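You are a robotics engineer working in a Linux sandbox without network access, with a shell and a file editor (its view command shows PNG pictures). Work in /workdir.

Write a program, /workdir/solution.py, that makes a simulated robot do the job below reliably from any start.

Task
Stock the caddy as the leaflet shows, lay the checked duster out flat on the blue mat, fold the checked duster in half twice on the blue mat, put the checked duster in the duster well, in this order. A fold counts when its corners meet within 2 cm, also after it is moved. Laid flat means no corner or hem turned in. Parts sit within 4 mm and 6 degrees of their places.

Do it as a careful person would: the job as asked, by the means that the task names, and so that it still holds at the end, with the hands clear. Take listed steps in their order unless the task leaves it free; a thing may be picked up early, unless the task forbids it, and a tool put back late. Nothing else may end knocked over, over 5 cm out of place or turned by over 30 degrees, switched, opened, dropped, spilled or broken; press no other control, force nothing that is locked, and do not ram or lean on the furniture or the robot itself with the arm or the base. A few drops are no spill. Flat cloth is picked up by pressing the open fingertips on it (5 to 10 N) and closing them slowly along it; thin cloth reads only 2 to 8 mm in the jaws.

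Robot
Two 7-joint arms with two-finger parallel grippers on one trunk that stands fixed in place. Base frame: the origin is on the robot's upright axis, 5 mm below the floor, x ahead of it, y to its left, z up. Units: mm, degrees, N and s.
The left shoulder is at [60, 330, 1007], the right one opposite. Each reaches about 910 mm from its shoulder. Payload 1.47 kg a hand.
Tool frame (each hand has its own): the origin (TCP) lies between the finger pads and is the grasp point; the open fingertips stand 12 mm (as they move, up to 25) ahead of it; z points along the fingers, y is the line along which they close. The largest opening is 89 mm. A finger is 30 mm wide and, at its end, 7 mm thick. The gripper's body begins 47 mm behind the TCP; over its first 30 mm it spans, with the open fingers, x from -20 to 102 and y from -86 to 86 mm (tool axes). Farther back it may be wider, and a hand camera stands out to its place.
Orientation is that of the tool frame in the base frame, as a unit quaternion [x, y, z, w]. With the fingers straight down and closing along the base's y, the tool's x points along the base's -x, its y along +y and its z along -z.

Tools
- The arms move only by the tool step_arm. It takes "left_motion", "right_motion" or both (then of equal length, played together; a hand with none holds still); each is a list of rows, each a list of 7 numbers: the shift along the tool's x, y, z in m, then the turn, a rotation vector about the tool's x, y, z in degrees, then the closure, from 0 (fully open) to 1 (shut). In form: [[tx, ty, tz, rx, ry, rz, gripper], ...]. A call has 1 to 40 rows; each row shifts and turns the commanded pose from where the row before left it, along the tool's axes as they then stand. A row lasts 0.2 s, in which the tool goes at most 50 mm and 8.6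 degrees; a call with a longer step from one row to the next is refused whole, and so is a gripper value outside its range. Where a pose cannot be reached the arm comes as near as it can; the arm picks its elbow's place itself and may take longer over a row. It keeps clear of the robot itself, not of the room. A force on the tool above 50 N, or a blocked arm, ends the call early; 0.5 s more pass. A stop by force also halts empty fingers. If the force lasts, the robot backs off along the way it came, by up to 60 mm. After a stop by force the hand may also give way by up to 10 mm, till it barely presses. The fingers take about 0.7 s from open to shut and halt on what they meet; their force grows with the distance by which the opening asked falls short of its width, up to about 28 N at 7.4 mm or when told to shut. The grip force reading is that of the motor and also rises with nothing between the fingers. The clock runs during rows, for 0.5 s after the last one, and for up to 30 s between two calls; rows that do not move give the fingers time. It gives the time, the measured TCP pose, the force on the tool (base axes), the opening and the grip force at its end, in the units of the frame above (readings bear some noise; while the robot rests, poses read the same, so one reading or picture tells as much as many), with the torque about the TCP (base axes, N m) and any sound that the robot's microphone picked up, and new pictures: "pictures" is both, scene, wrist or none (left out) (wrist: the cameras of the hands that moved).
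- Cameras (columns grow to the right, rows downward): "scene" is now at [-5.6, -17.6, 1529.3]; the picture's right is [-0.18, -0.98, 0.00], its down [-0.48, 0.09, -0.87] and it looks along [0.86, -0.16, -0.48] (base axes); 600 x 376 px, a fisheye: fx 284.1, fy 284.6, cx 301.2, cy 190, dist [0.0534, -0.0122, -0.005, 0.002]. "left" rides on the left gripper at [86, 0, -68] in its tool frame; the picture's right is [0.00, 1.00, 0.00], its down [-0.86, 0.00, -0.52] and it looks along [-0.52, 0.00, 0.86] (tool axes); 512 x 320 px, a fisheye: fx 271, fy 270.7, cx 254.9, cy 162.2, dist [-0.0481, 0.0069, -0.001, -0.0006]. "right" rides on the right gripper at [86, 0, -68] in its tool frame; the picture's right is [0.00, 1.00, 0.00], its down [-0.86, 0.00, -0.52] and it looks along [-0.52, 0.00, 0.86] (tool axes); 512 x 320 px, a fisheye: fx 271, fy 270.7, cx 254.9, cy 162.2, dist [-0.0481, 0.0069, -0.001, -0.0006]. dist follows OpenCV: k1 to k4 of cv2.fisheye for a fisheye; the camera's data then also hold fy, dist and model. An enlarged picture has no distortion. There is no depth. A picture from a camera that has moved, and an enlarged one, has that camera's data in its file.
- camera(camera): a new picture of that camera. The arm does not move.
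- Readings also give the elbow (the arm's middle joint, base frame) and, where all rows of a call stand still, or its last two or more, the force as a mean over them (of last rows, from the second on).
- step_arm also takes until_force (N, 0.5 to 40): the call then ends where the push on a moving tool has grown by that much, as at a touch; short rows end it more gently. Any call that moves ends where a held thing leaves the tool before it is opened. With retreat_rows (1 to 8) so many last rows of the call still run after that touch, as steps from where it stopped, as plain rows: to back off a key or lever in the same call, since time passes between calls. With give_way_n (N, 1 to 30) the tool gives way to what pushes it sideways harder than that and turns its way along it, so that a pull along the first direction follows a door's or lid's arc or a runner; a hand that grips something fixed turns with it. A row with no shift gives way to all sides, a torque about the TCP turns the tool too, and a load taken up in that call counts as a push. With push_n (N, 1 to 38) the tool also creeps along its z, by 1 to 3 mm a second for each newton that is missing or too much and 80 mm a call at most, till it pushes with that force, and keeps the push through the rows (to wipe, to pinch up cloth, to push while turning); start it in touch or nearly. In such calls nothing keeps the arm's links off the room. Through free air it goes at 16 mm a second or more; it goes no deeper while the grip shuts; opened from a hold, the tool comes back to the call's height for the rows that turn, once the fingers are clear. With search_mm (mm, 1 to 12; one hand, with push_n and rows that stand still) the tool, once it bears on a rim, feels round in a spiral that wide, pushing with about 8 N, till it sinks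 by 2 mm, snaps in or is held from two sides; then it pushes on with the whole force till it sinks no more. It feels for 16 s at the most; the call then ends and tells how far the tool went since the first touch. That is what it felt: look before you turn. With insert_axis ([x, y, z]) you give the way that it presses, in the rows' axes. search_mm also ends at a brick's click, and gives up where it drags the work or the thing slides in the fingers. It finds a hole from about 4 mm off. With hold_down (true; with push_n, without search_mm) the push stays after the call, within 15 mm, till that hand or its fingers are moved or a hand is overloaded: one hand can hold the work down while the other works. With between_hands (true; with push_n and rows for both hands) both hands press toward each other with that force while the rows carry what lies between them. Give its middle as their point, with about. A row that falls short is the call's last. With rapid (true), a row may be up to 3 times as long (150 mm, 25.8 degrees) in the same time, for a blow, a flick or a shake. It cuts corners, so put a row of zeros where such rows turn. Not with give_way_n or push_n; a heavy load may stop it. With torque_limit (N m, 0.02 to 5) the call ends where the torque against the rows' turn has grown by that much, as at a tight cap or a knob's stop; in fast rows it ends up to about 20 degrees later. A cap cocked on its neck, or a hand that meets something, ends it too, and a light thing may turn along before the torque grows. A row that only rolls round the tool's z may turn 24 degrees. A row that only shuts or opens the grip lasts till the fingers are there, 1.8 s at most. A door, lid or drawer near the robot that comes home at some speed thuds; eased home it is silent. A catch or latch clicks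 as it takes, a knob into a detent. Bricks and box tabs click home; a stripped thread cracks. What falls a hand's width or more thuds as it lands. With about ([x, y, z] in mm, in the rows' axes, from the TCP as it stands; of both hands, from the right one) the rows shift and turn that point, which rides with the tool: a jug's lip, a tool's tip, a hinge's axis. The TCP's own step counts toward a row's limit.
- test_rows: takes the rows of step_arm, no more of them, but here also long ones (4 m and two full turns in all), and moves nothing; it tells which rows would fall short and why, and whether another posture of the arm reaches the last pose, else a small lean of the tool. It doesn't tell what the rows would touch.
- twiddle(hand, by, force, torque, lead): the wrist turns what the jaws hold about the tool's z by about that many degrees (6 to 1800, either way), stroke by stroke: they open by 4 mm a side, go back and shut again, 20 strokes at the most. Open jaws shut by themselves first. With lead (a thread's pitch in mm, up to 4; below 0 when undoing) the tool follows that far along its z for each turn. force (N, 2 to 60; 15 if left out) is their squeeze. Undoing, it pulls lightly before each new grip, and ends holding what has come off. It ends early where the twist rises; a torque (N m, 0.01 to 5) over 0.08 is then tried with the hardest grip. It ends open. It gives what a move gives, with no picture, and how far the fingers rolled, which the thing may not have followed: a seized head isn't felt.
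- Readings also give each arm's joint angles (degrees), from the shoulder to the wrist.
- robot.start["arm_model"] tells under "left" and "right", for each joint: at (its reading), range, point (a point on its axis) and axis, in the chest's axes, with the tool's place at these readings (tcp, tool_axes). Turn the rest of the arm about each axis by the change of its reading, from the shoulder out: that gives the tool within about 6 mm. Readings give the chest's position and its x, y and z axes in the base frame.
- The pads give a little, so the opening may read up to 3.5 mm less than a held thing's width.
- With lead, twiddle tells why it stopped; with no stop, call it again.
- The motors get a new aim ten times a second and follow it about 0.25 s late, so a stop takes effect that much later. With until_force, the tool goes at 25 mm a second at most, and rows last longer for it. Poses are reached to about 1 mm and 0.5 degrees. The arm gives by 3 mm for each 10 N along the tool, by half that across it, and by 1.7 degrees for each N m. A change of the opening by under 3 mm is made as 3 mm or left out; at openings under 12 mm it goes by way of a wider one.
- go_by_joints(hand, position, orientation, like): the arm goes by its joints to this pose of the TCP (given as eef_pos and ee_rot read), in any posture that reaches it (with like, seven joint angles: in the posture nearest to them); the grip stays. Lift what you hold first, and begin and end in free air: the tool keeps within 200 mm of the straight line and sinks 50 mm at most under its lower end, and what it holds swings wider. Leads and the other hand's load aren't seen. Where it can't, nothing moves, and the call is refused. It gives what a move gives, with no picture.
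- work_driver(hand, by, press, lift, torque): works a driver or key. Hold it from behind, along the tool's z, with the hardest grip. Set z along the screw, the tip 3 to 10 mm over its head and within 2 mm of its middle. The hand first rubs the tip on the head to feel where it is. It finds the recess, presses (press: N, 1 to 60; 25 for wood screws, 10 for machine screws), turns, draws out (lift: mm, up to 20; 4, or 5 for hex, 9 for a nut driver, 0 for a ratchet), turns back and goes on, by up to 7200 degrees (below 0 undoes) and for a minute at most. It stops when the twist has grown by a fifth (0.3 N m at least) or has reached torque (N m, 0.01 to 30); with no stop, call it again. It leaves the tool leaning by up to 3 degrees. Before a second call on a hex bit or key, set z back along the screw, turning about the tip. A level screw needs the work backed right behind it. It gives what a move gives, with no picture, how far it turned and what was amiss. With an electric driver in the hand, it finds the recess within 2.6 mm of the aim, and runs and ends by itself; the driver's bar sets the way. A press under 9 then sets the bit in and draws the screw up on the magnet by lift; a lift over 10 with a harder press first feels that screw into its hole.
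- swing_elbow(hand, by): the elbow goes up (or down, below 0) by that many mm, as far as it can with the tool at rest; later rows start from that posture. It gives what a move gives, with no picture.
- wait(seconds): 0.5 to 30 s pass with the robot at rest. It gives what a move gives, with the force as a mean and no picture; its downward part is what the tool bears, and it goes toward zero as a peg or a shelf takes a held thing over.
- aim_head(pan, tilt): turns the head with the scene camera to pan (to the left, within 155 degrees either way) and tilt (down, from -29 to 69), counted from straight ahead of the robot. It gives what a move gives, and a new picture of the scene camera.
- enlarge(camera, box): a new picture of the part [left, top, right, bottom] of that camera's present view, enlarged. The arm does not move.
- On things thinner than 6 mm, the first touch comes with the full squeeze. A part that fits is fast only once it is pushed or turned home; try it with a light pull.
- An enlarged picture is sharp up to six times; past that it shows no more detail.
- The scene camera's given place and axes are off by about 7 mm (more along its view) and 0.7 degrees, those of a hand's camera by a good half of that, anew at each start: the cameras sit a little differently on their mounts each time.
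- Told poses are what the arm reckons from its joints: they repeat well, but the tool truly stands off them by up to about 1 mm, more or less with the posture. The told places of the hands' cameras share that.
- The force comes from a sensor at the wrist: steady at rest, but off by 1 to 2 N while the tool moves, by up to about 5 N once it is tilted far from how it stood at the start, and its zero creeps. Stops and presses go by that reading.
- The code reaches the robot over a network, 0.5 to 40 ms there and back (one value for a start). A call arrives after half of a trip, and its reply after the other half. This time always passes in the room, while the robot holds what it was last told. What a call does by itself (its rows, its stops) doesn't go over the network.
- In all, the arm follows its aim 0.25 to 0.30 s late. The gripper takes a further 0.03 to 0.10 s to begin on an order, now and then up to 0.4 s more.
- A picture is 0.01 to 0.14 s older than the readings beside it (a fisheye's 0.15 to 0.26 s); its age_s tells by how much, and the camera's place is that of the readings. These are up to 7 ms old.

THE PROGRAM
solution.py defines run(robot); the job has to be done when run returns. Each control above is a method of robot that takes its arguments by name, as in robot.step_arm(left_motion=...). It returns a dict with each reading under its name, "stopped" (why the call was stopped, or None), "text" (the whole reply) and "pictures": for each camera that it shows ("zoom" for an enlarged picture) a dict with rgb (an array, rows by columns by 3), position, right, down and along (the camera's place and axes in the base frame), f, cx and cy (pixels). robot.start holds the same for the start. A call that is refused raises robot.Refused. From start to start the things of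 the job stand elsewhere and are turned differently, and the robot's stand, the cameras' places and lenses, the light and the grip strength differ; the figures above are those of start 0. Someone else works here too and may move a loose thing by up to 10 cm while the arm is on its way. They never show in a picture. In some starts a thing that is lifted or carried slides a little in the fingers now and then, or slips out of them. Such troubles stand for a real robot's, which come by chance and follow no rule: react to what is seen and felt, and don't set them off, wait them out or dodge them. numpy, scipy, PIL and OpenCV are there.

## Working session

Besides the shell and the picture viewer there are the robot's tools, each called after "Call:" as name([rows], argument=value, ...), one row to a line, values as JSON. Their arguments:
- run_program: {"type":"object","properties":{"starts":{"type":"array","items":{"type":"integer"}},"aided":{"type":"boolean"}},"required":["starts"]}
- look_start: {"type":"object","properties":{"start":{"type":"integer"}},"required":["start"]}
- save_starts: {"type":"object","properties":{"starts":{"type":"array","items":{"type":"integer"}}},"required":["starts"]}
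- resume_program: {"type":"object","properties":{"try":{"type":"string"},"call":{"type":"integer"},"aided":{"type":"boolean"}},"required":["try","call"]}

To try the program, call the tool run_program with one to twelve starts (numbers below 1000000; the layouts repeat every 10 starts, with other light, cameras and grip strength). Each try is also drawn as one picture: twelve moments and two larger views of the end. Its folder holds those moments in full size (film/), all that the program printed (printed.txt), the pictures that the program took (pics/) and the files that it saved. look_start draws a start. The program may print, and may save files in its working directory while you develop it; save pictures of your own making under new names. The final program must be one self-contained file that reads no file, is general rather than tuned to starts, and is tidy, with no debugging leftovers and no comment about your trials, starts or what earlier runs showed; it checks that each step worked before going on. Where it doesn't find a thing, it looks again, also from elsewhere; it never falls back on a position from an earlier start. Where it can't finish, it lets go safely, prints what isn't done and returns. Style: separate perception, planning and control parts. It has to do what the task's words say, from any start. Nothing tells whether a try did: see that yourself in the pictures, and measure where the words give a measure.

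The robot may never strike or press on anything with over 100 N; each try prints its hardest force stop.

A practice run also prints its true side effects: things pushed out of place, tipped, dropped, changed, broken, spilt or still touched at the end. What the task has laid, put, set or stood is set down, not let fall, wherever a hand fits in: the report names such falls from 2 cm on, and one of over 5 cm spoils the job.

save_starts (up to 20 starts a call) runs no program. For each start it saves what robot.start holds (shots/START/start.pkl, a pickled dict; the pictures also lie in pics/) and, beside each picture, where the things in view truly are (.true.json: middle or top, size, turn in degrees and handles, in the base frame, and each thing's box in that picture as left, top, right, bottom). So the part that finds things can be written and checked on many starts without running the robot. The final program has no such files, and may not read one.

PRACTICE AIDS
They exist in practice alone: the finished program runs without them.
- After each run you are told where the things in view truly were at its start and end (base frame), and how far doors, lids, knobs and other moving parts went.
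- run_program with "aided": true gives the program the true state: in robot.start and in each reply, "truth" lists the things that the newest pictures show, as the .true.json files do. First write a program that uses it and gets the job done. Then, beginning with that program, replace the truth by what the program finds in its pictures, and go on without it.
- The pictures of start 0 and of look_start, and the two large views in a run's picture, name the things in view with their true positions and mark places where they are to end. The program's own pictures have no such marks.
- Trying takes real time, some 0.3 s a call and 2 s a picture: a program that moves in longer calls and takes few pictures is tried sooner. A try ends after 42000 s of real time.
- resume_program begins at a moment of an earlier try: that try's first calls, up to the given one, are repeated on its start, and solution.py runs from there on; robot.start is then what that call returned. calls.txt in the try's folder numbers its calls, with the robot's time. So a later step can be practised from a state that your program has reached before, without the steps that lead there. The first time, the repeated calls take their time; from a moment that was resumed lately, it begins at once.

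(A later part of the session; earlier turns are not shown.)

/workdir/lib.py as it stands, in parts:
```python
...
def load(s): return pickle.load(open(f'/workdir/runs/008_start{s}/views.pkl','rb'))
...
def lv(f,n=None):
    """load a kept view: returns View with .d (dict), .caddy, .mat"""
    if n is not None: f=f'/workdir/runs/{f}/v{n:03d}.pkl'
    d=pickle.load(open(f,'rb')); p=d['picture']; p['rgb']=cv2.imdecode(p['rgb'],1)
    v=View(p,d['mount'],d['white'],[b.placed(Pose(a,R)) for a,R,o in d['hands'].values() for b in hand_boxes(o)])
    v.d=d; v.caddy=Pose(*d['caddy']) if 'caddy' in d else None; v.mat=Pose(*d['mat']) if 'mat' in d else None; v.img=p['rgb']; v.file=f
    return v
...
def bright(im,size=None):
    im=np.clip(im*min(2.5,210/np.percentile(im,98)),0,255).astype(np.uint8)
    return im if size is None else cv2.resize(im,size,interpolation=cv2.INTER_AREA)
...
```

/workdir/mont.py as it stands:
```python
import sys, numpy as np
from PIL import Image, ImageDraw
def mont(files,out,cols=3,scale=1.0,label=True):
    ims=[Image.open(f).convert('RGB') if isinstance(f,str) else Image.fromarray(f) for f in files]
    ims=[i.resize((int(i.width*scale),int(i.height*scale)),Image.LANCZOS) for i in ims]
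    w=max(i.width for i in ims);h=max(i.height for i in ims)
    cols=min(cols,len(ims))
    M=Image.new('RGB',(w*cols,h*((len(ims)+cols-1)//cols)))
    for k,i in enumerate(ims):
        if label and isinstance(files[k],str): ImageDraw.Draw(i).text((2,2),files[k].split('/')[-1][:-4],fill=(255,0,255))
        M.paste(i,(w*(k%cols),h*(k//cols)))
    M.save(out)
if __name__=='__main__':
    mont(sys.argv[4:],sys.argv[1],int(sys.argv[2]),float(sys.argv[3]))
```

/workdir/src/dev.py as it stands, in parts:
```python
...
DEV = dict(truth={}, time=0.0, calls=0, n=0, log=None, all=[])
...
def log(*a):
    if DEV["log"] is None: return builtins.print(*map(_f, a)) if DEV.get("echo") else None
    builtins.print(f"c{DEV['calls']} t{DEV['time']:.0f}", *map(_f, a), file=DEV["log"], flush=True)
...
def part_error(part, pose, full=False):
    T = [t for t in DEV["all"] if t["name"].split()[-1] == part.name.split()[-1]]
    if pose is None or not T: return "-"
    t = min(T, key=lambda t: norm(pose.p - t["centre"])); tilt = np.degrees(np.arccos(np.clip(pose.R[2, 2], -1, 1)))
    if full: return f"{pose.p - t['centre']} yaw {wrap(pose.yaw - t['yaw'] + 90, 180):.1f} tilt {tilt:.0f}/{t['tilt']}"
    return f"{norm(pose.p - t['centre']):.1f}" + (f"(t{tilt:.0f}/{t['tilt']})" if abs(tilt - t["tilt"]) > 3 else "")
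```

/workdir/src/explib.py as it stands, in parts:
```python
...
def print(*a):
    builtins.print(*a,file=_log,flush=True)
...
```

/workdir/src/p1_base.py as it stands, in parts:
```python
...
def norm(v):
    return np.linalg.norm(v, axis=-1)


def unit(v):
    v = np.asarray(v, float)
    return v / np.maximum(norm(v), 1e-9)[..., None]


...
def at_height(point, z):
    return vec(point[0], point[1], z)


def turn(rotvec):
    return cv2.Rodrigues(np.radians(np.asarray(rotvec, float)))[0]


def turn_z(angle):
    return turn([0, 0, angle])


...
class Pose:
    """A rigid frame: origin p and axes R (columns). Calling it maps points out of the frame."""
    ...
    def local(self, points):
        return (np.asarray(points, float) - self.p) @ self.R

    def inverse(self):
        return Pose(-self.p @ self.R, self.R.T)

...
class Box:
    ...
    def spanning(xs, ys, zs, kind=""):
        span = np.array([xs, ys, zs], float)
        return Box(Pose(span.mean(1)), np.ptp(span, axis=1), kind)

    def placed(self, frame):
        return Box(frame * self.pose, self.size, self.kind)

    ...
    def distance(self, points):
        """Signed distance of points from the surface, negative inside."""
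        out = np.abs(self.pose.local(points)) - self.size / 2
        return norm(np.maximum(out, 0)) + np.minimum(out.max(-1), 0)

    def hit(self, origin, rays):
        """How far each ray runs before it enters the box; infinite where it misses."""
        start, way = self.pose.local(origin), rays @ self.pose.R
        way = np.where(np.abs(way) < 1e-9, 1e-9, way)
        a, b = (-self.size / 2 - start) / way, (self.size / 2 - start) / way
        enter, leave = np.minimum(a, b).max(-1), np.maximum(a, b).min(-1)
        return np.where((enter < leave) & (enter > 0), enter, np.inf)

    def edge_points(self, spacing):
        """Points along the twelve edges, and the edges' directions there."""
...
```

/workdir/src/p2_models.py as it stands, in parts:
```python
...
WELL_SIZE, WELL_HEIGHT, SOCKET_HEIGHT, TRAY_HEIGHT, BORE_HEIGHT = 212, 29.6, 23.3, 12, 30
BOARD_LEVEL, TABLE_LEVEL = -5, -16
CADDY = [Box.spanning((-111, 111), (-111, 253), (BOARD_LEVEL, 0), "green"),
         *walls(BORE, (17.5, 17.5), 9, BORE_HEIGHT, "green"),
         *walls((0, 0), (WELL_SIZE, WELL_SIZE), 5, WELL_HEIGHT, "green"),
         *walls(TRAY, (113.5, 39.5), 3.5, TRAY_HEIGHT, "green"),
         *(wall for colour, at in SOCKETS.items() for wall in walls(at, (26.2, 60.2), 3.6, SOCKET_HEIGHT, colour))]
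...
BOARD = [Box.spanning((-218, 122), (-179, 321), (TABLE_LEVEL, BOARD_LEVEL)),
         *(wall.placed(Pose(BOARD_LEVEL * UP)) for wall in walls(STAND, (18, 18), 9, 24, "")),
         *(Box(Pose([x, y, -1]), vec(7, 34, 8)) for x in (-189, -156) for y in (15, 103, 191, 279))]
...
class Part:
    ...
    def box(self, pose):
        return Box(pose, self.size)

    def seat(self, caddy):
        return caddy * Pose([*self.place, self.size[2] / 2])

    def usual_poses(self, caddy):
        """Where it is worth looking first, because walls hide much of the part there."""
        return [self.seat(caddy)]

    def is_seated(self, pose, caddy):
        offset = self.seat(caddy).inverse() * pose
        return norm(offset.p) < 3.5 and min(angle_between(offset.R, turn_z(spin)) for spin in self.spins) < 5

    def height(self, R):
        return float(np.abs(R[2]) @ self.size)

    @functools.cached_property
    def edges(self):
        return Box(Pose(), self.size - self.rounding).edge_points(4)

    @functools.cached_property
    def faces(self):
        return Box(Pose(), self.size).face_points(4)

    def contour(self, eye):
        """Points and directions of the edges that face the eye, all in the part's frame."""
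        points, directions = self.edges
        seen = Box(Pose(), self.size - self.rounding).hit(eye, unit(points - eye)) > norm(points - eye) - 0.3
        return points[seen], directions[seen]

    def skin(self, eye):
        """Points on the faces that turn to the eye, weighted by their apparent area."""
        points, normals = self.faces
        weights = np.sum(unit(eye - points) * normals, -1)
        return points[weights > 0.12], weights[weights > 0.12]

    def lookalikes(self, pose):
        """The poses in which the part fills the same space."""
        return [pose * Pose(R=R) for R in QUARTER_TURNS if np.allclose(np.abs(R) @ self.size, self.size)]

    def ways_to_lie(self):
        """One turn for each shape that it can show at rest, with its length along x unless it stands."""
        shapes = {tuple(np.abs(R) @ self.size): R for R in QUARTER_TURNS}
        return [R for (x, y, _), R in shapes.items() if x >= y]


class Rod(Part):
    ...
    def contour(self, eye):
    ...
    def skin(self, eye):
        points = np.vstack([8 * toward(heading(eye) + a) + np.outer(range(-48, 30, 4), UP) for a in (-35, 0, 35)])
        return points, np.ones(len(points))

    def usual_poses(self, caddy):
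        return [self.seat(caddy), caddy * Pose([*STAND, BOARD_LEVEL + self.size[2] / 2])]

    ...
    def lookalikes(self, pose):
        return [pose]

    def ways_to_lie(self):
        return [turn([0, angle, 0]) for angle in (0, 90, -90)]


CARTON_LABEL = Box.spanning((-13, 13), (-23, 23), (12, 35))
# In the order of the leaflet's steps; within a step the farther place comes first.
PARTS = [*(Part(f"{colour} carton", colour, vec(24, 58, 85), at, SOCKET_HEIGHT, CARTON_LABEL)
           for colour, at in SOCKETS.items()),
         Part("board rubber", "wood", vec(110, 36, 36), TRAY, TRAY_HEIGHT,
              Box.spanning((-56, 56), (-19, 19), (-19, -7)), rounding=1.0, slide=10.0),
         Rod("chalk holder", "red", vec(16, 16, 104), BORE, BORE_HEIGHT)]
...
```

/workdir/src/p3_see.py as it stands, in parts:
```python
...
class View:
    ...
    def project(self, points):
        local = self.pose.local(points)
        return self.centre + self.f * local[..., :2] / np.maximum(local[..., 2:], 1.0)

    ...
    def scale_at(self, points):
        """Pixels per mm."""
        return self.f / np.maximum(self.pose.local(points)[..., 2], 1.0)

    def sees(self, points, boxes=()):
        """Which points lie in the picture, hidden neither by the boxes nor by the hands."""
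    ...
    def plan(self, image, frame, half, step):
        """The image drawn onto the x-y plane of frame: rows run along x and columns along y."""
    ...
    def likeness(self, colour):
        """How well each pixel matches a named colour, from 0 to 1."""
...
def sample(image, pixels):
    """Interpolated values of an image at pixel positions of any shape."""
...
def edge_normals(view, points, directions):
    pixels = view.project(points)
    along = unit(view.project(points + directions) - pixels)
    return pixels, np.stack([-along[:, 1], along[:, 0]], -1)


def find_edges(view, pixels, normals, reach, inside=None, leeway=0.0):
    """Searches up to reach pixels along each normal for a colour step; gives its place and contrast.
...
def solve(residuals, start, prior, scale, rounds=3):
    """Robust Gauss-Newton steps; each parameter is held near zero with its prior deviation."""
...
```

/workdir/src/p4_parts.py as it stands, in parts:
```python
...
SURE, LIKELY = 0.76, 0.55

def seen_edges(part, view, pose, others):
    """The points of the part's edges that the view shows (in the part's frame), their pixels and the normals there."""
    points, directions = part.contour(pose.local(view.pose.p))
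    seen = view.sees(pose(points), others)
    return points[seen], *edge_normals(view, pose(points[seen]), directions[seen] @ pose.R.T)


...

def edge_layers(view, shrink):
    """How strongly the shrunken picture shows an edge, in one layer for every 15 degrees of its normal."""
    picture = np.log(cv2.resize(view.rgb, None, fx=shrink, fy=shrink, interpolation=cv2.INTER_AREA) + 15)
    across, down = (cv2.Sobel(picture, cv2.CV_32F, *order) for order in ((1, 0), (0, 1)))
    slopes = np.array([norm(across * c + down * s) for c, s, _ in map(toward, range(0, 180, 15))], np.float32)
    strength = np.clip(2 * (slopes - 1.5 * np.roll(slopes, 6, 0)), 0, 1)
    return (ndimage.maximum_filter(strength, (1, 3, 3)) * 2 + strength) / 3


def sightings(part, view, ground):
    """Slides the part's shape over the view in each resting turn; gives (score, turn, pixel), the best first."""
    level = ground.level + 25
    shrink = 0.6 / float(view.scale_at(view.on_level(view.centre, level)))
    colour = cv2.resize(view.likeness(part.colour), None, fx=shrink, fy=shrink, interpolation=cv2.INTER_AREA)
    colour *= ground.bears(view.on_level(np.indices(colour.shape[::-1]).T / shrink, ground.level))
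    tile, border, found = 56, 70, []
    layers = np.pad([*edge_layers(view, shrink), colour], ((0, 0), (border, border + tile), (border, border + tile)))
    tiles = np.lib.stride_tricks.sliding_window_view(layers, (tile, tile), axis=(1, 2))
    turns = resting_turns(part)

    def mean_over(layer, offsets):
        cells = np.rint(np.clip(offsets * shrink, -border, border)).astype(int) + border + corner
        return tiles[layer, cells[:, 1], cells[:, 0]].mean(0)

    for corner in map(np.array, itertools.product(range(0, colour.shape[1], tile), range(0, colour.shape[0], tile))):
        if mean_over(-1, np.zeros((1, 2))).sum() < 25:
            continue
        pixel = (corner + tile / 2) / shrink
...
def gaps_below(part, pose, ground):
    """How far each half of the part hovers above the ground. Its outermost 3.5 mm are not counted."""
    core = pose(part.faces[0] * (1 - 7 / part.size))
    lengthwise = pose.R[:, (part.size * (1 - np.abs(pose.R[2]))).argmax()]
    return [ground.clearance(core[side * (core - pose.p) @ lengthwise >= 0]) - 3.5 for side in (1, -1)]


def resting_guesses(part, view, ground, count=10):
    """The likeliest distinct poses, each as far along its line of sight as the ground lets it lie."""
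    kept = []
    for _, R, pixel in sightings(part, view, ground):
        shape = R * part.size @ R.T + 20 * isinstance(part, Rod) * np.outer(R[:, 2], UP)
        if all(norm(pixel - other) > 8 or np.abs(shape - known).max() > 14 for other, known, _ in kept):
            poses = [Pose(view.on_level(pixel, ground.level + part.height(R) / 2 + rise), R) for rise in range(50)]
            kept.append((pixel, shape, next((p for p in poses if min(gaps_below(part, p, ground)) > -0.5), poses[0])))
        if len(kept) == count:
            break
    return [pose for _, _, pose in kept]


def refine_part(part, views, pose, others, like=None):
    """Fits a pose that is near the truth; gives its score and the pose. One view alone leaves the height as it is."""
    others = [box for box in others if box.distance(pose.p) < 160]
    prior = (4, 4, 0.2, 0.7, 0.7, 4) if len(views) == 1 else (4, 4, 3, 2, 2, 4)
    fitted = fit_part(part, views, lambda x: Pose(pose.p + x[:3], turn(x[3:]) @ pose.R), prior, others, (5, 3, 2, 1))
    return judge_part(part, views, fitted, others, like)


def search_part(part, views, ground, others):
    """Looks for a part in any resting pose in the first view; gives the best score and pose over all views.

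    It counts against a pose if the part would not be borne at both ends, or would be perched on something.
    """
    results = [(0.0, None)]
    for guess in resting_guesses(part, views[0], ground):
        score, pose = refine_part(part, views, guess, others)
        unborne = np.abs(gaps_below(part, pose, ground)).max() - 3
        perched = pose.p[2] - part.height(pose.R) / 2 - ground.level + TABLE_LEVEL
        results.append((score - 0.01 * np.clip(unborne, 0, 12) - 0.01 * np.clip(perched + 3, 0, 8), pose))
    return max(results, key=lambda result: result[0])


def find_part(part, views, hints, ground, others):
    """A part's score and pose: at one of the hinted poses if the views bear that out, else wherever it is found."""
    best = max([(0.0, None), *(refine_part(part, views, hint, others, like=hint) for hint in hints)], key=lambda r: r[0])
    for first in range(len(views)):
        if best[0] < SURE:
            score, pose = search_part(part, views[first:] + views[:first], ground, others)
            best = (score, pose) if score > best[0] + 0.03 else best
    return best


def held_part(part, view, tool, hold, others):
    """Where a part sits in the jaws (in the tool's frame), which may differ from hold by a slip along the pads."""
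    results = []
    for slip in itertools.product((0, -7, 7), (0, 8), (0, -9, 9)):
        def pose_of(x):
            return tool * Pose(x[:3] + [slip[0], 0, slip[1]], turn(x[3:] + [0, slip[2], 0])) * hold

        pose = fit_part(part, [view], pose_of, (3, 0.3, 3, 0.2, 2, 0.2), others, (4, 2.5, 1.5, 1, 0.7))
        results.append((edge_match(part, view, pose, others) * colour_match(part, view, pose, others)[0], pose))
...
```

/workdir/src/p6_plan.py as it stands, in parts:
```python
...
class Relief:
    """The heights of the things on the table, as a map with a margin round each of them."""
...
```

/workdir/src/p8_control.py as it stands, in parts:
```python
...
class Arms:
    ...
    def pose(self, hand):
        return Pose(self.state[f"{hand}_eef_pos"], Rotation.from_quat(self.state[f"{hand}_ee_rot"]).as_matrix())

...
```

```bash
cd /workdir && ls shots | head -30; python3 - <<'E'
import json,glob
import numpy as np
for s in range(10):
    fs=glob.glob(f'shots/{s}/pics/*scene.true.json')
    if not fs: print(s,'none'); continue
    T=json.load(open(fs[0]))
    T=T if isinstance(T,list) else T.get('things',T)
    if s==0: 
        for t in T:
            if 'rubber' in t['name'] or 'holder' in t['name']: print(t)
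    w=[t for t in T if t['name']=='duster well'][0]
    a=np.radians(w['yaw']+90); R=np.array([[np.cos(a),-np.sin(a),0],[np.sin(a),np.cos(a),0],[0,0,1]])
    print(s,' | '.join(f"{t['name'].split()[-1][:4]} {((np.array(t['centre'])-w['top'])@R).round().astype(int).tolist()} y{t['yaw']-w['yaw']:.0f} t{t['tilt']}".replace(', ',',') for t in T if 'tilt' in t and 'centre' in t and t['name'].split()[-1] in('carton','rubber','holder')))
E
```

```text
0
1
10
11
12
13
14
15
16
17
18
19
2
3
4
5
6
7
8
9
{'name': 'board rubber', 'centre': [586.0, -2.0, 774.0], 'size': [36.0, 110.0, 36.0], 'yaw': 9.0, 'tilt': 0, 'foot_top_z': [756.0, 792.0], 'box': [252, 294, 288, 318]}
{'name': 'chalk holder', 'centre': [730.0, 17.0, 808.0], 'size': [16.0, 16.0, 104.0], 'yaw': -89.0, 'tilt': 0, 'foot_top_z': [756.0, 860.0], 'box': [257, 257, 263, 276]}
0 cart [-174,278,38] y0 t0 | cart [-174,190,38] y0 t0 | cart [-173,102,38] y0 t0 | cart [-173,14,38] y0 t0 | rubb [-164,-171,13] y98 t0 | hold [-20,-155,47] y0 t0
1 cart [-172,279,37] y0 t0 | cart [-172,192,37] y0 t0 | cart [-173,103,37] y0 t0 | cart [-173,16,37] y0 t0 | rubb [-165,-173,13] y257 t0 | hold [-21,-155,47] y0 t0
2 cart [-201,309,37] y-16 t0 | cart [-171,192,37] y0 t0 | cart [-172,104,37] y0 t0 | cart [-173,16,37] y0 t0 | rubb [-179,-192,11] y53 t10 | hold [-21,-155,47] y0 t0
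3 cart [-172,279,37] y0 t0 | cart [-172,191,37] y0 t0 | cart [-174,103,37] y0 t0 | cart [-174,15,37] y0 t0 | rubb [-175,-172,13] y203 t0 | hold [-21,-155,47] y0 t0
4 cart [-215,304,38] y169 t0 | cart [-174,191,38] y0 t0 | cart [-182,-86,38] y255 t0 | cart [-173,15,38] y0 t0 | rubb [-109,-185,13] y267 t11 | hold [-19,-155,47] y0 t0
5 cart [-171,280,38] y0 t0 | cart [-172,192,38] y0 t0 | cart [-172,104,38] y0 t0 | cart [-172,16,38] y0 t0 | rubb [-174,-103,13] y90 t0 | hold [-21,-155,47] y0 t0
6 cart [-173,279,38] y0 t0 | cart [-173,191,38] y0 t0 | cart [-174,103,38] y0 t0 | cart [-174,15,38] y0 t0 | rubb [-186,-89,13] y53 t0 | hold [-20,-155,47] y0 t0
7 cart [-175,278,37] y0 t0 | cart [-175,190,37] y0 t0 | cart [-174,102,37] y0 t0 | cart [-170,-110,37] y102 t0 | rubb [-110,-195,10] y218 t11 | hold [-20,-155,47] y0 t0
8 cart [-171,280,37] y0 t0 | cart [-171,192,37] y0 t0 | cart [-172,104,37] y0 t0 | cart [-103,-237,-4] y72 t90 | rubb [-185,-65,13] y-72 t0 | hold [-21,-155,47] y0 t0
9 cart [-204,375,-4] y121 t90 | cart [-174,191,38] y0 t0 | cart [-173,102,38] y0 t0 | cart [-173,14,38] y0 t0 | rubb [-148,-191,11] y202 t15 | hold [-19,-155,47] y0 t0
```

```bash
cd /workdir && cat > tmp/q.py <<'E'
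import sys; sys.path.insert(0,'/workdir')
from lib import *
ims=[bright(lv(r,n).img,(400,400)) for r,n in (('036_start38',27),('036_start38',31),('036_start38',43),('036_start39',35),('036_start39',43),('036_start39',48),('036_start39',52),('036_start39',16))]
mont(ims,'tmp/a.png',4)
E
python3 tmp/q.py
```

```text
(no output)
```

View /workdir/tmp/a.png

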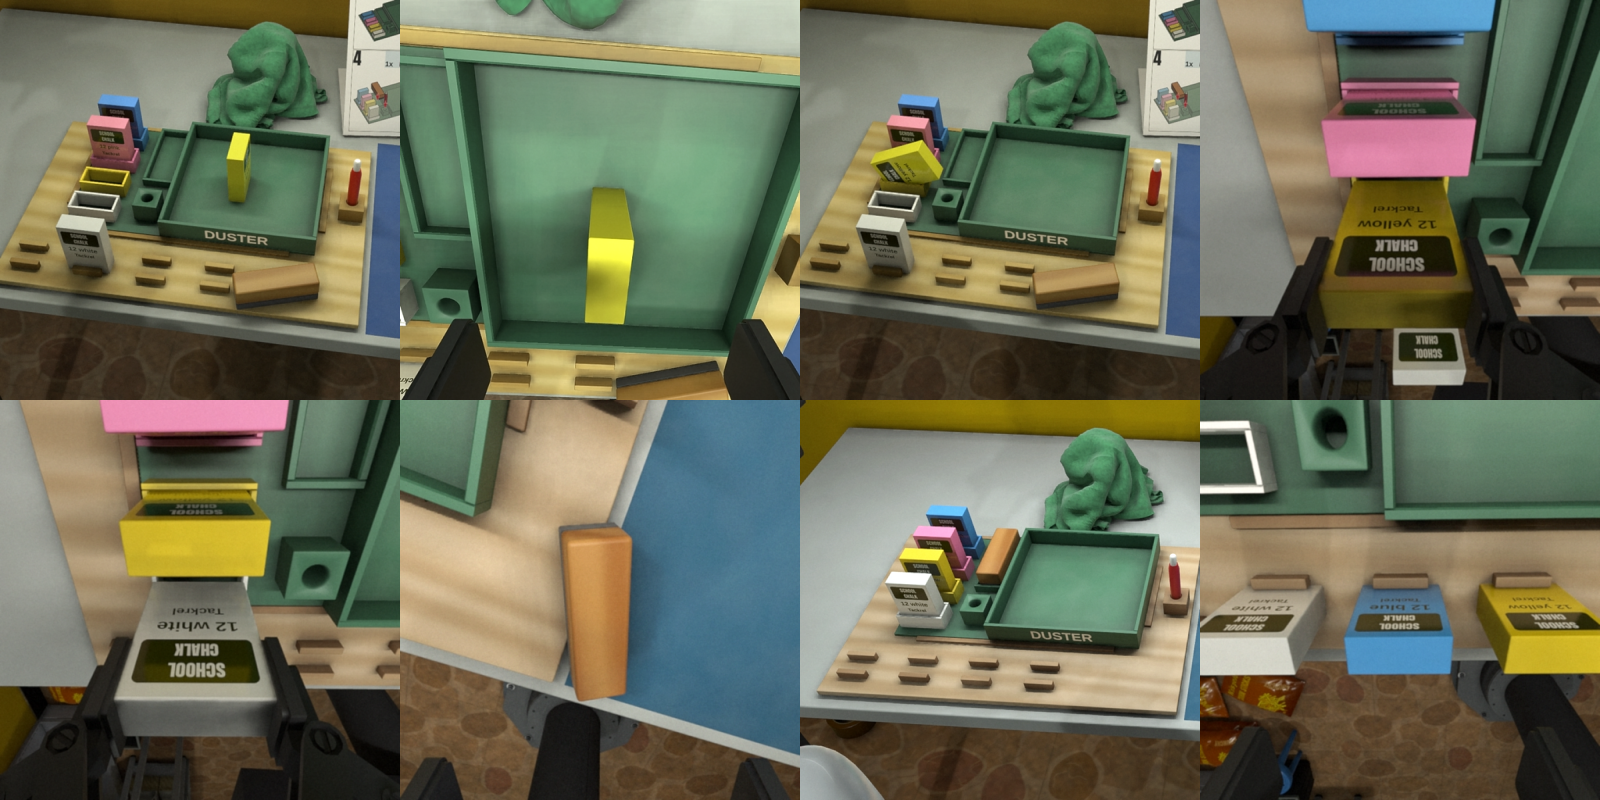

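```bash
cd /workdir && cat > tmp/q.py <<'E'
import sys; sys.path.insert(0,'/workdir')
from lib import *
ims=[]
def true_pose(v,part,near):
    T=[t for t in v.d['truth'] if t['name'].split()[-1]==part.name.split()[-1]]
    t=min(T,key=lambda t:norm(near-t['centre'])); return Pose(t['centre'],turn_z(t['yaw']+90))
for r,n,k in (('036_start39',35,2),('036_start39',43,3),('036_start39',17,0),('036_start38',20,1),('036_start31',20,1)):
    v=lv(r,n); tool=Pose(*v.d['hands']['left'][:2]); part=PARTS[k]
    if v.d['tag']!='held': continue
    P=true_pose(v,part,tool.p)
    if P.local(v.pose.p)[0]<0: P=P*Pose(R=turn_z(180))
    F=P*Pose([12,0,0],np.array([[0,0,1],[0,1,0],[-1,0,0]]))
    im=bright(v.plan(v.img,F,(50,40),0.2))
    for z in (42.5,35,12,-42.5): cv2.line(im,(0,int((50-z)*5)),(60,int((50-z)*5)),(255,0,255),1)
    for y in (-29,-23,23,29): cv2.line(im,(int((40+y)*5),0),(int((40+y)*5),70),(255,0,255),1)
    ims.append(im)
mont(ims,'tmp/a.png',4)
E
python3 tmp/q.py
```

```text
(no output)
```

View /workdir/tmp/a.png

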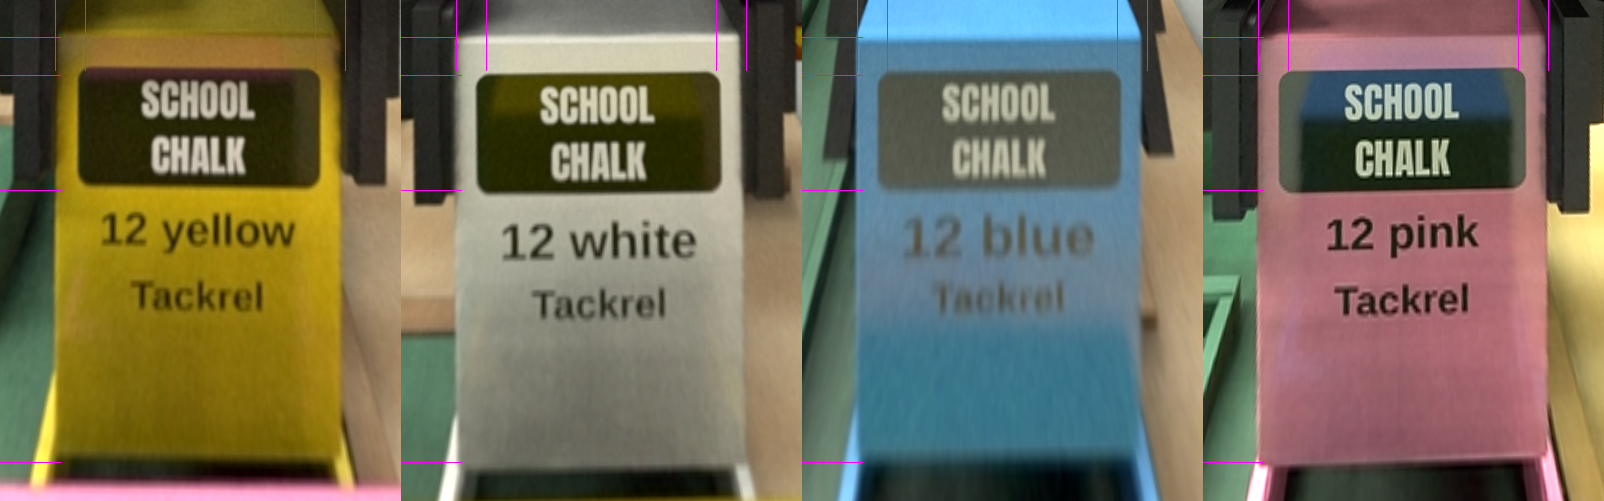

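```bash
cd /workdir && python3 - <<'E'
import re
p='src/p2_models.py'; s=open(p).read()
s=s.replace('''    def contour(self, eye):
        """Points and directions of the edges that face the eye, all in the part's frame."""
        points, directions = self.edges
        seen = Box(Pose(), self.size - self.rounding).hit(eye, unit(points - eye)) > norm(points - eye) - 0.3
        return points[seen], directions[seen]

    def skin(self, eye):
        """Points on the faces that turn to the eye, weighted by their apparent area."""
        points, normals = self.faces
        weights = np.sum(unit(eye - points) * normals, -1)
        return points[weights > 0.12], weights[weights > 0.12]
''','''    def contour(self, eye, marked=False):
        """Points and directions of the edges that face the eye, with or without the mark's, in the part's frame."""
        points, directions = self.marked_edges if marked else self.edges
        seen = Box(Pose(), self.size - self.rounding).hit(eye, unit(points - eye)) > norm(points - eye) - 0.3
        return points[seen], directions[seen]

    def skin(self, eye):
        """Points on the faces that turn to the eye, their apparent areas, and a number for each face."""
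        points, normals = self.faces
        weights = np.sum(unit(eye - points) * normals, -1)
        return (column[weights > 0.12] for column in (points, weights, normals @ (1, 2, 3)))
''')
s=s.replace('''    @functools.cached_property
    def faces(self):''','''    @functools.cached_property
    def marked_edges(self):
        return [np.vstack(both) for both in zip(self.edges, self.mark.edge_points(4))]

    @functools.cached_property
    def faces(self):''')
s=s.replace('''    def contour(self, eye):
        side =''','''    def contour(self, eye, marked=False):
        side =''')
s=s.replace("        return points, np.ones(len(points))\n","        return points, np.ones(len(points)), np.ones(len(points))\n")
s=s.replace("Box.spanning((-13, 13), (-23, 23), (12, 35))","Box.spanning((-11.7, 11.7), (-24.3, 24.3), (12.1, 35.9))")
s=s.replace("at, SOCKET_HEIGHT, CARTON_LABEL)","at, SOCKET_HEIGHT, CARTON_LABEL, rounding=0.6)")
s=s.replace("Box.spanning((-56, 56), (-19, 19), (-19, -7))","Box.spanning((-54.5, 54.5), (-17.5, 17.5), (-17.5, -7))")
open(p,'w').write(s)
E
cat > tmp/q.py <<'E'
import sys; sys.path.insert(0,'/workdir')
from lib import *
ims=[]
def true_pose(v,part,near):
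    T=[t for t in v.d['truth'] if t['name'].split()[-1]==part.name.split()[-1]]
    t=min(T,key=lambda t:norm(near-t['centre'])); return Pose(t['centre'],turn_z(t['yaw']+90))
for r,n,k in (('036_start39',51,4),('036_start39',50,4),('036_start38',31,4),('036_start38',27,4)):
    v=lv(r,n); tool=Pose(*v.d['hands']['left'][:2]); part=PARTS[k]
    P=true_pose(v,part,tool.p); e=P.local(v.pose.p); print(e)
    if abs(e[1])>abs(e[0])*.5: F=P*Pose(R=turn_z(90*np.sign(e[1])))*Pose([18,0,0],np.array([[0,0,1],[0,1,0],[-1,0,0]]))
    else: F=P*Pose(R=turn_z(180*(e[0]<0)))*Pose([55,0,0],np.array([[0,0,1],[0,1,0],[-1,0,0]]))
    im=bright(v.plan(v.img,F,(40,40),0.2))
    for z in (18,-7,-18): cv2.line(im,(0,int((40-z)*5)),(160,int((40-z)*5)),(255,0,255),1)
    ims+=[im,bright(v.img,(401,401))]
mont(ims,'tmp/a.png',4)
E
python3 tmp/q.py
```

```text
[-83.55   2.75  94.05]
[-90.04   3.79 208.13]
[  4.51 305.54 221.56]
[-108.22 -553.02  724.15]
```

View /workdir/tmp/a.png

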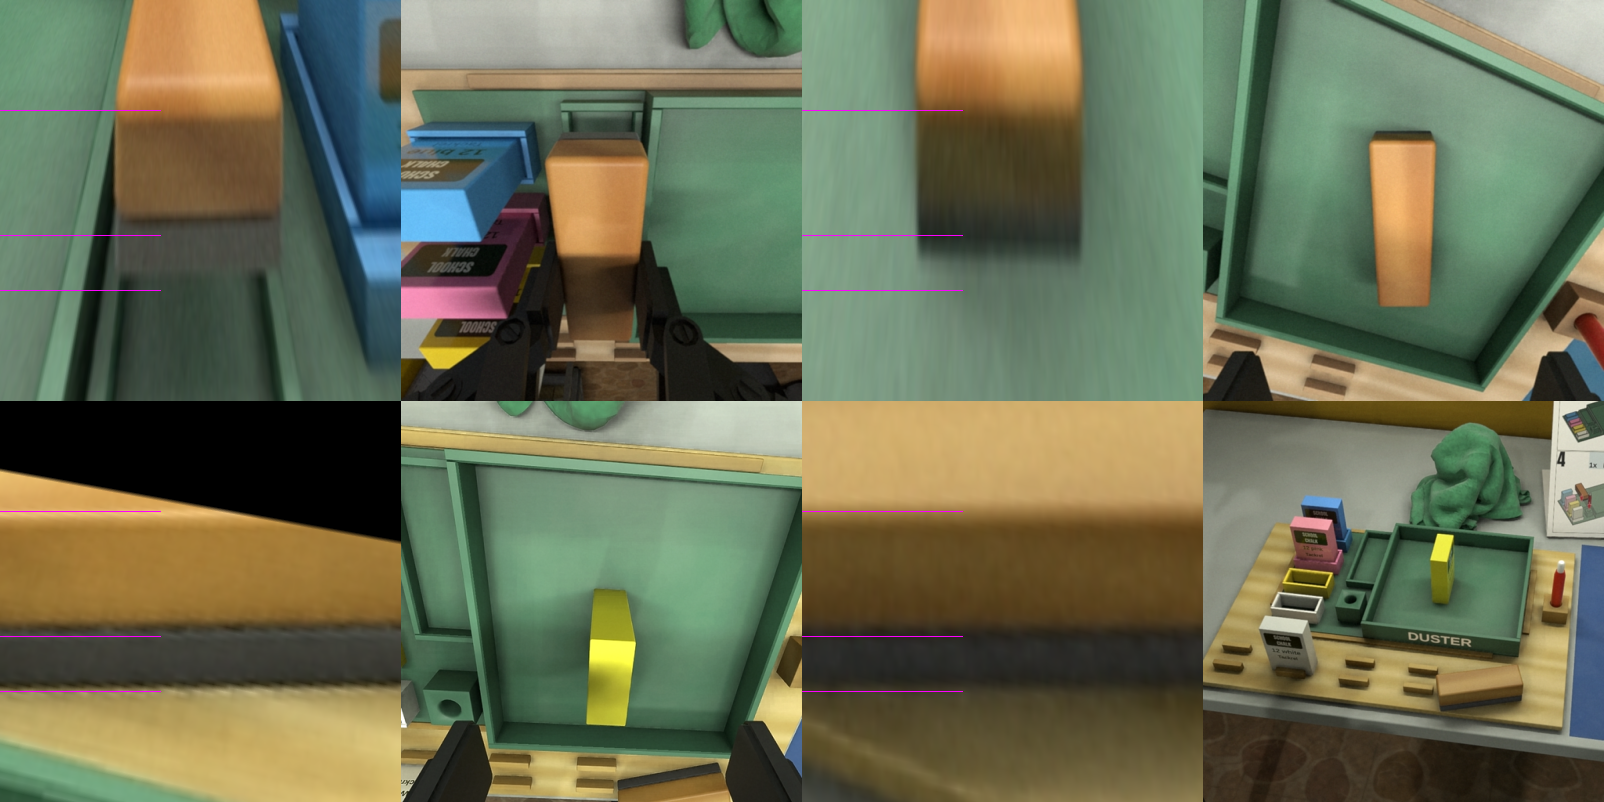

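```bash
cd /workdir && python3 - <<'E'
p='src/p2_models.py'; s=open(p).read()
s=s.replace("Box.spanning((-54.5, 54.5), (-17.5, 17.5), (-17.5, -7)), rounding=1.0","Box.spanning((-54.2, 54.2), (-17.2, 17.2), (-17.8, -6)), rounding=1.6")
open(p,'w').write(s)
p='src/p4_parts.py'; s=open(p).read()
a=s.index('def seen_edges'); b=s.index('def edge_layers')
s=s[:a]+'''def seen_edges(part, view, pose, others, marked=True):
    """The points of the part's edges that the view shows (in the part's frame), their pixels and the normals there."""
    points, directions = part.contour(pose.local(view.pose.p), marked)
    seen = view.sees(pose(points), others)
    return points[seen], *edge_normals(view, pose(points[seen]), directions[seen] @ pose.R.T)


def fit_part(part, views, pose_of, prior, others, reaches, marked=True):
    """Fits pose_of(x) to the edges in the views, searching within each of reaches (mm) in turn."""
    x = np.zeros(len(prior))
    for reach in reaches:
        pose, marks = pose_of(x), []
        for view in views:
            points, pixels, normals = seen_edges(part, view, pose, others, marked)
            scale = view.scale_at(pose.p)
            found, contrast = find_edges(view, pixels, normals, max(2.0, reach * scale))
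            clear = contrast > 0.015
            marks.append((view, points[clear], found[clear], normals[clear] / np.sqrt(scale)))

        def misses(y):
            moved = pose_of(y)
            return np.concatenate([np.sum((v.project(moved(p)) - f) * n, -1) for v, p, f, n in marks])

        x = solve(misses, x, prior, max(1.2, reach), rounds=2)
    return pose_of(x)


def colour_match(part, view, pose, others):
    """How much of the part's skin shows its colour, and (area, darkness) of its mark on each face that shows it well."""
    local, weights, faces = part.skin(pose.local(view.pose.p))
    weights = weights * view.sees(pose(local), others)
    pixels = view.project(pose(local))
    marked = part.mark.distance(local) < 1 if part.mark else np.zeros(len(local), bool)
    if weights[~marked].sum() < 8:
        return 0.0, []
    value, marks = sample(view.value, pixels), []
    for face in np.unique(faces):
        on, off = ((faces == face) & (weights > 0.25) & side for side in (marked, ~marked))
        if min(weights[on].sum(), weights[off].sum()) > 5:
            marks.append((weights[on].sum(), 1 - np.percentile(value[on], 40) / (np.median(value[off]) + 1)))
    return np.average(sample(view.likeness(part.colour), pixels), weights=weights * ~marked), marks


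def colour_score(part, views, pose, others):
    matches = [colour_match(part, view, pose, others) for view in views]
    areas, darkness = np.transpose([(1, 0.32), *(mark for _, marks in matches for mark in marks)])
    return np.mean([fill for fill, _ in matches]) * np.average(np.interp(darkness, (0.05, 0.35), (0.5, 1)), weights=areas)


def edge_score(part, views, pose, others):
    """The share of the part's visible edges that the pictures show."""
    shares = []
    for view in views:
        _, pixels, normals = seen_edges(part, view, pose, others)
        slack = max(1.2, (0.6 + part.rounding / 2) * view.scale_at(pose.p))
        found, contrast = find_edges(view, pixels, normals, 2 * slack)
        shown = np.clip(contrast / 0.015 - 0.7, 0, 1) * (norm(found - pixels) < slack)
        shares.append(shown.sum() / max(len(pixels), 0.4 * len(part.contour(pose.local(view.pose.p), True)[0])))
    return np.mean(shares)


def right_way_up(part, views, pose, others, like=None):
    """Of the poses that fill the same space, the one that the mark shows; in doubt as like, or else upright."""
    def preference(option):
        if like is None:
            return 0.06 * option.R[2, 2]
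        return 0.15 * option.R[:, 2] @ like.R[:, 2] + 0.01 * option.R[:, 0] @ like.R[:, 0]

    return max(part.lookalikes(pose), key=lambda option: colour_score(part, views, option, others) + preference(option))


def resting_turns(part, propped):
    """The turns in which the part may lie: about level, or propped up at any angle."""
    if propped:
        tilts = [(a, b) for a in range(-45, 46, 15) for b in range(-45, 46, 15) if 15 < np.hypot(a, b) < 55]
        return [turn_z(yaw) @ turn([*tilt, 0]) @ R for R in part.ways_to_lie() for yaw in range(0, 180, 12) for tilt in tilts]
    level, uneven = [(0, 0)], [(0, 0), (0, -12), (0, 12), (-14, 0), (14, 0)]
    return [turn_z(yaw) @ turn([*tilt, 0]) @ R for R in part.ways_to_lie() for yaw in np.arange(0, 180, 7.5)
            for tilt in (level if part.height(R) > part.size.min() + 1 else uneven)]


'''+s[b:]
s=s.replace('''def sightings(part, view, ground):
    """Slides the part's shape over the view in each resting turn; gives''','''def sightings(part, view, ground, turns):
    """Slides the part's shape over the view in each of the turns; gives''')
s=s.replace("    turns = resting_turns(part)\n","")
s=s.replace("def resting_guesses(part, view, ground, count=10):","def resting_guesses(part, view, ground, propped, count=10):")
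s=s.replace("sightings(part, view, ground):\n        shape","sightings(part, view, ground, resting_turns(part, propped)):\n        shape")
s=s.replace("for rise in range(50)]","for rise in range(110)]")
a=s.index('def refine_part')
s=s[:a]+'''def refine_part(part, views, pose, others, like=None):
    """Fits a pose that is near the truth; gives its score and the pose.

    One view alone leaves the height as it is, and leaves a level part level.
    """
    others = [box for box in others if box.distance(pose.p) < 160]
    tilt = 0.7 if len(views) == 1 and np.abs(pose.R[2]).max() > 0.995 else 4
    prior = (4, 4, 0.2 if len(views) == 1 else 3, tilt, tilt, 4)

    def around(start):
        return lambda x: Pose(start.p + x[:3], turn(x[3:]) @ start.R)

    if like is None:
        pose = fit_part(part, views, around(pose), prior, others, (5, 3), marked=False)
    pose = fit_part(part, views, around(right_way_up(part, views, pose, others, like)), prior, others, (4, 3, 2, 1))
    return colour_score(part, views, pose, others) * edge_score(part, views, pose, others), pose


def search_part(part, views, ground, others, propped):
    """Looks for a part in any resting pose in the first view; gives the best score and pose over all views.

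    It counts against a pose if the part would not be borne at both ends, or would be perched on something.
    """
    results = [(0.0, None)]
    for guess in resting_guesses(part, views[0], ground, propped):
        score, pose = refine_part(part, views, guess, others)
        unborne = np.abs(gaps_below(part, pose, ground)).max() - 3
        perched = pose.p[2] - part.height(pose.R) / 2 - ground.level + TABLE_LEVEL
        results.append((score - 0.01 * np.clip(unborne, 0, 8) - 0.01 * np.clip(perched - 2, 0, 6), pose))
    return max(results, key=lambda result: result[0])


def find_part(part, views, hints, ground, others, propped=False):
    """A part's score and pose: at one of the hinted poses if the views bear that out, else wherever it is found."""
    best = max([(0.0, None), *(refine_part(part, views, hint, others, like=hint) for hint in hints)], key=lambda r: r[0])
    for first in range(len(views)):
        if best[0] < SURE:
            score, pose = search_part(part, views[first:] + views[:first], ground, others, propped)
            best = (score, pose) if score > best[0] + 0.03 else best
    return best


def held_part(part, view, tool, hold, others):
    """Where a part sits in the jaws (in the tool's frame), which may differ from hold by a slip along the pads."""
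    best = 0.0, hold
    for slip in sorted(itertools.product(range(-14, 15, 7), (-6, 0, 7, 14, 21), range(-24, 25, 8)), key=norm):
        def pose_of(x):
            return tool * Pose(x[:3] + [slip[0], 0, slip[1]], turn(x[3:] + [0, slip[2], 0])) * hold

        pose = fit_part(part, [view], pose_of, (3, 0.3, 3, 0.2, 2, 0.2), others, (4, 2.5, 1.5, 1, 0.7))
        score = edge_score(part, [view], pose, others) * colour_score(part, [view], pose, others)
        if score > best[0] + 0.05:
            best = score, tool.inverse() * pose
        if best[0] > 0.85:
            break
    return best
'''
open(p,'w').write(s)
E
cat > tmp/p2.py <<'E'
"""offline: two-view inspect and held checks on kept runs"""
import sys; sys.path.insert(0,'/workdir')
from lib import *
import re
for run in sys.argv[1:]:
    L=open(f'runs/{run}/log.txt').read().splitlines(); part=None; tile=None; seated=[]
    for l in L:
        w=l.split()
        if len(w)<4: continue
        if w[2]=='STOCK':
            n=int(w[3])
            while lv(run,n-1).d['tag']=='tile' and lv(run,n-1).d['call']==lv(run,n).d['call']-1: n-=1
            tile=n; last=int(w[3]); seated=[p for p in PARTS if re.search(p.colour+r':[0-9.]+S',l)]
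        if w[2]=='inspect':
            part=[p for p in PARTS if p.name in l][0]; v=lv(run,int(w[3])); DEV['all']=v.d['truth']
            tl=[lv(run,k) for k in range(tile,last+1)]; tool=Pose(*v.d['hands'][v.d['name']][:2])
            h=min(tl,key=lambda t:np.abs(t.project(at_height(tool.p,v.caddy.p[2]))-300).max())
            others=[b.placed(v.caddy) for b in CADDY+BOARD]+[p.box(p.seat(v.caddy)) for p in seated if p is not part]; g=Relief(v.mat,others,0); t=time.time()
            s1,p1=find_part(part,[h],part.usual_poses(v.caddy),g,others); t1=time.time()
            s2,p2=find_part(part,[h,v],[p1] if p1 else [],g,others)
            print(run[-2:],w[3],part.name[:6],f'{s1:.2f}',part_error(part,p1),f'| {s2:.2f}',part_error(part,p2,True),f'{t1-t:.1f}s {time.time()-t1:.1f}s')
        if w[2]=='hold':
            v=lv(run,int(w[3])); DEV['all']=v.d['truth']; tool=Pose(*v.d['hands'][v.d['name']][:2])
            T=min([t for t in v.d['truth'] if 'tilt' in t and t['name'].split()[-1]==part.name.split()[-1]],key=lambda t:norm(tool.p-t['centre']))
            hold=tool.inverse()*Pose(T['centre'],turn_z(T['yaw']+90)); out=''
            for sl in ((0,0,0),(4,-6,7),(-9,-12,-15)):
                t=time.time(); sc,hh=held_part(part,v,tool,Pose([sl[0],0,sl[1]],turn([0,sl[2],0]))*hold,[b.placed(v.caddy) for b in CADDY]+[p.box(p.seat(v.caddy)) for p in seated])
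                out+=f' | {sc:.2f} {part_error(part,tool*hh,sl[0]==0)} {time.time()-t:.1f}s'
            print('      held',w[3],out)
E
(OMP_NUM_THREADS=1 python3 tmp/p2.py 036_start38 > tmp/o1 2>&1 & OMP_NUM_THREADS=1 python3 tmp/p2.py 036_start39 036_start31 > tmp/o2 2>&1; wait); cat tmp/o1 tmp/o2
```

```text
Traceback (most recent call last):
  File "/workdir/tmp/p2.py", line 19, in <module>
    s1,p1=find_part(part,[h],part.usual_poses(v.caddy),g,others); t1=time.time()
          ~~~~~~~~~^^^^^^^^^^^^^^^^^^^^^^^^^^^^^^^^^^^^^^^^^^^^^
  File "/workdir/src/p4_parts.py", line 187, in find_part
    score, pose = search_part(part, views[first:] + views[:first], ground, others, propped)
                  ~~~~~~~~~~~^^^^^^^^^^^^^^^^^^^^^^^^^^^^^^^^^^^^^^^^^^^^^^^^^^^^^^^^^^^^^^
  File "/workdir/src/p4_parts.py", line 174, in search_part
    for guess in resting_guesses(part, views[0], ground, propped):
                 ~~~~~~~~~~~~~~~^^^^^^^^^^^^^^^^^^^^^^^^^^^^^^^^^
  File "/workdir/src/p4_parts.py", line 140, in resting_guesses
    for _, R, pixel in sightings(part, view, ground, resting_turns(part, propped)):
                       ~~~~~~~~~^^^^^^^^^^^^^^^^^^^^^^^^^^^^^^^^^^^^^^^^^^^^^^^^^^
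  File "/workdir/src/p4_parts.py", line 123, in sightings
    skin = part.skin(pose.local(view.pose.p))[0]
           ~~~~~~~~~~~~~~~~~~~~~~~~~~~~~~~~~~^^^
TypeError: 'generator' object is not subscriptable
Traceback (most recent call last):
  File "/workdir/tmp/p2.py", line 19, in <module>
    s1,p1=find_part(part,[h],part.usual_poses(v.caddy),g,others); t1=time.time()
          ~~~~~~~~~^^^^^^^^^^^^^^^^^^^^^^^^^^^^^^^^^^^^^^^^^^^^^
  File "/workdir/src/p4_parts.py", line 187, in find_part
    score, pose = search_part(part, views[first:] + views[:first], ground, others, propped)
                  ~~~~~~~~~~~^^^^^^^^^^^^^^^^^^^^^^^^^^^^^^^^^^^^^^^^^^^^^^^^^^^^^^^^^^^^^^
  File "/workdir/src/p4_parts.py", line 174, in search_part
    for guess in resting_guesses(part, views[0], ground, propped):
                 ~~~~~~~~~~~~~~~^^^^^^^^^^^^^^^^^^^^^^^^^^^^^^^^^
  File "/workdir/src/p4_parts.py", line 140, in resting_guesses
    for _, R, pixel in sightings(part, view, ground, resting_turns(part, propped)):
                       ~~~~~~~~~^^^^^^^^^^^^^^^^^^^^^^^^^^^^^^^^^^^^^^^^^^^^^^^^^^
  File "/workdir/src/p4_parts.py", line 123, in sightings
    skin = part.skin(pose.local(view.pose.p))[0]
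           ~~~~~~~~~~~~~~~~~~~~~~~~~~~~~~~~~~^^^
TypeError: 'generator' object is not subscriptable
```

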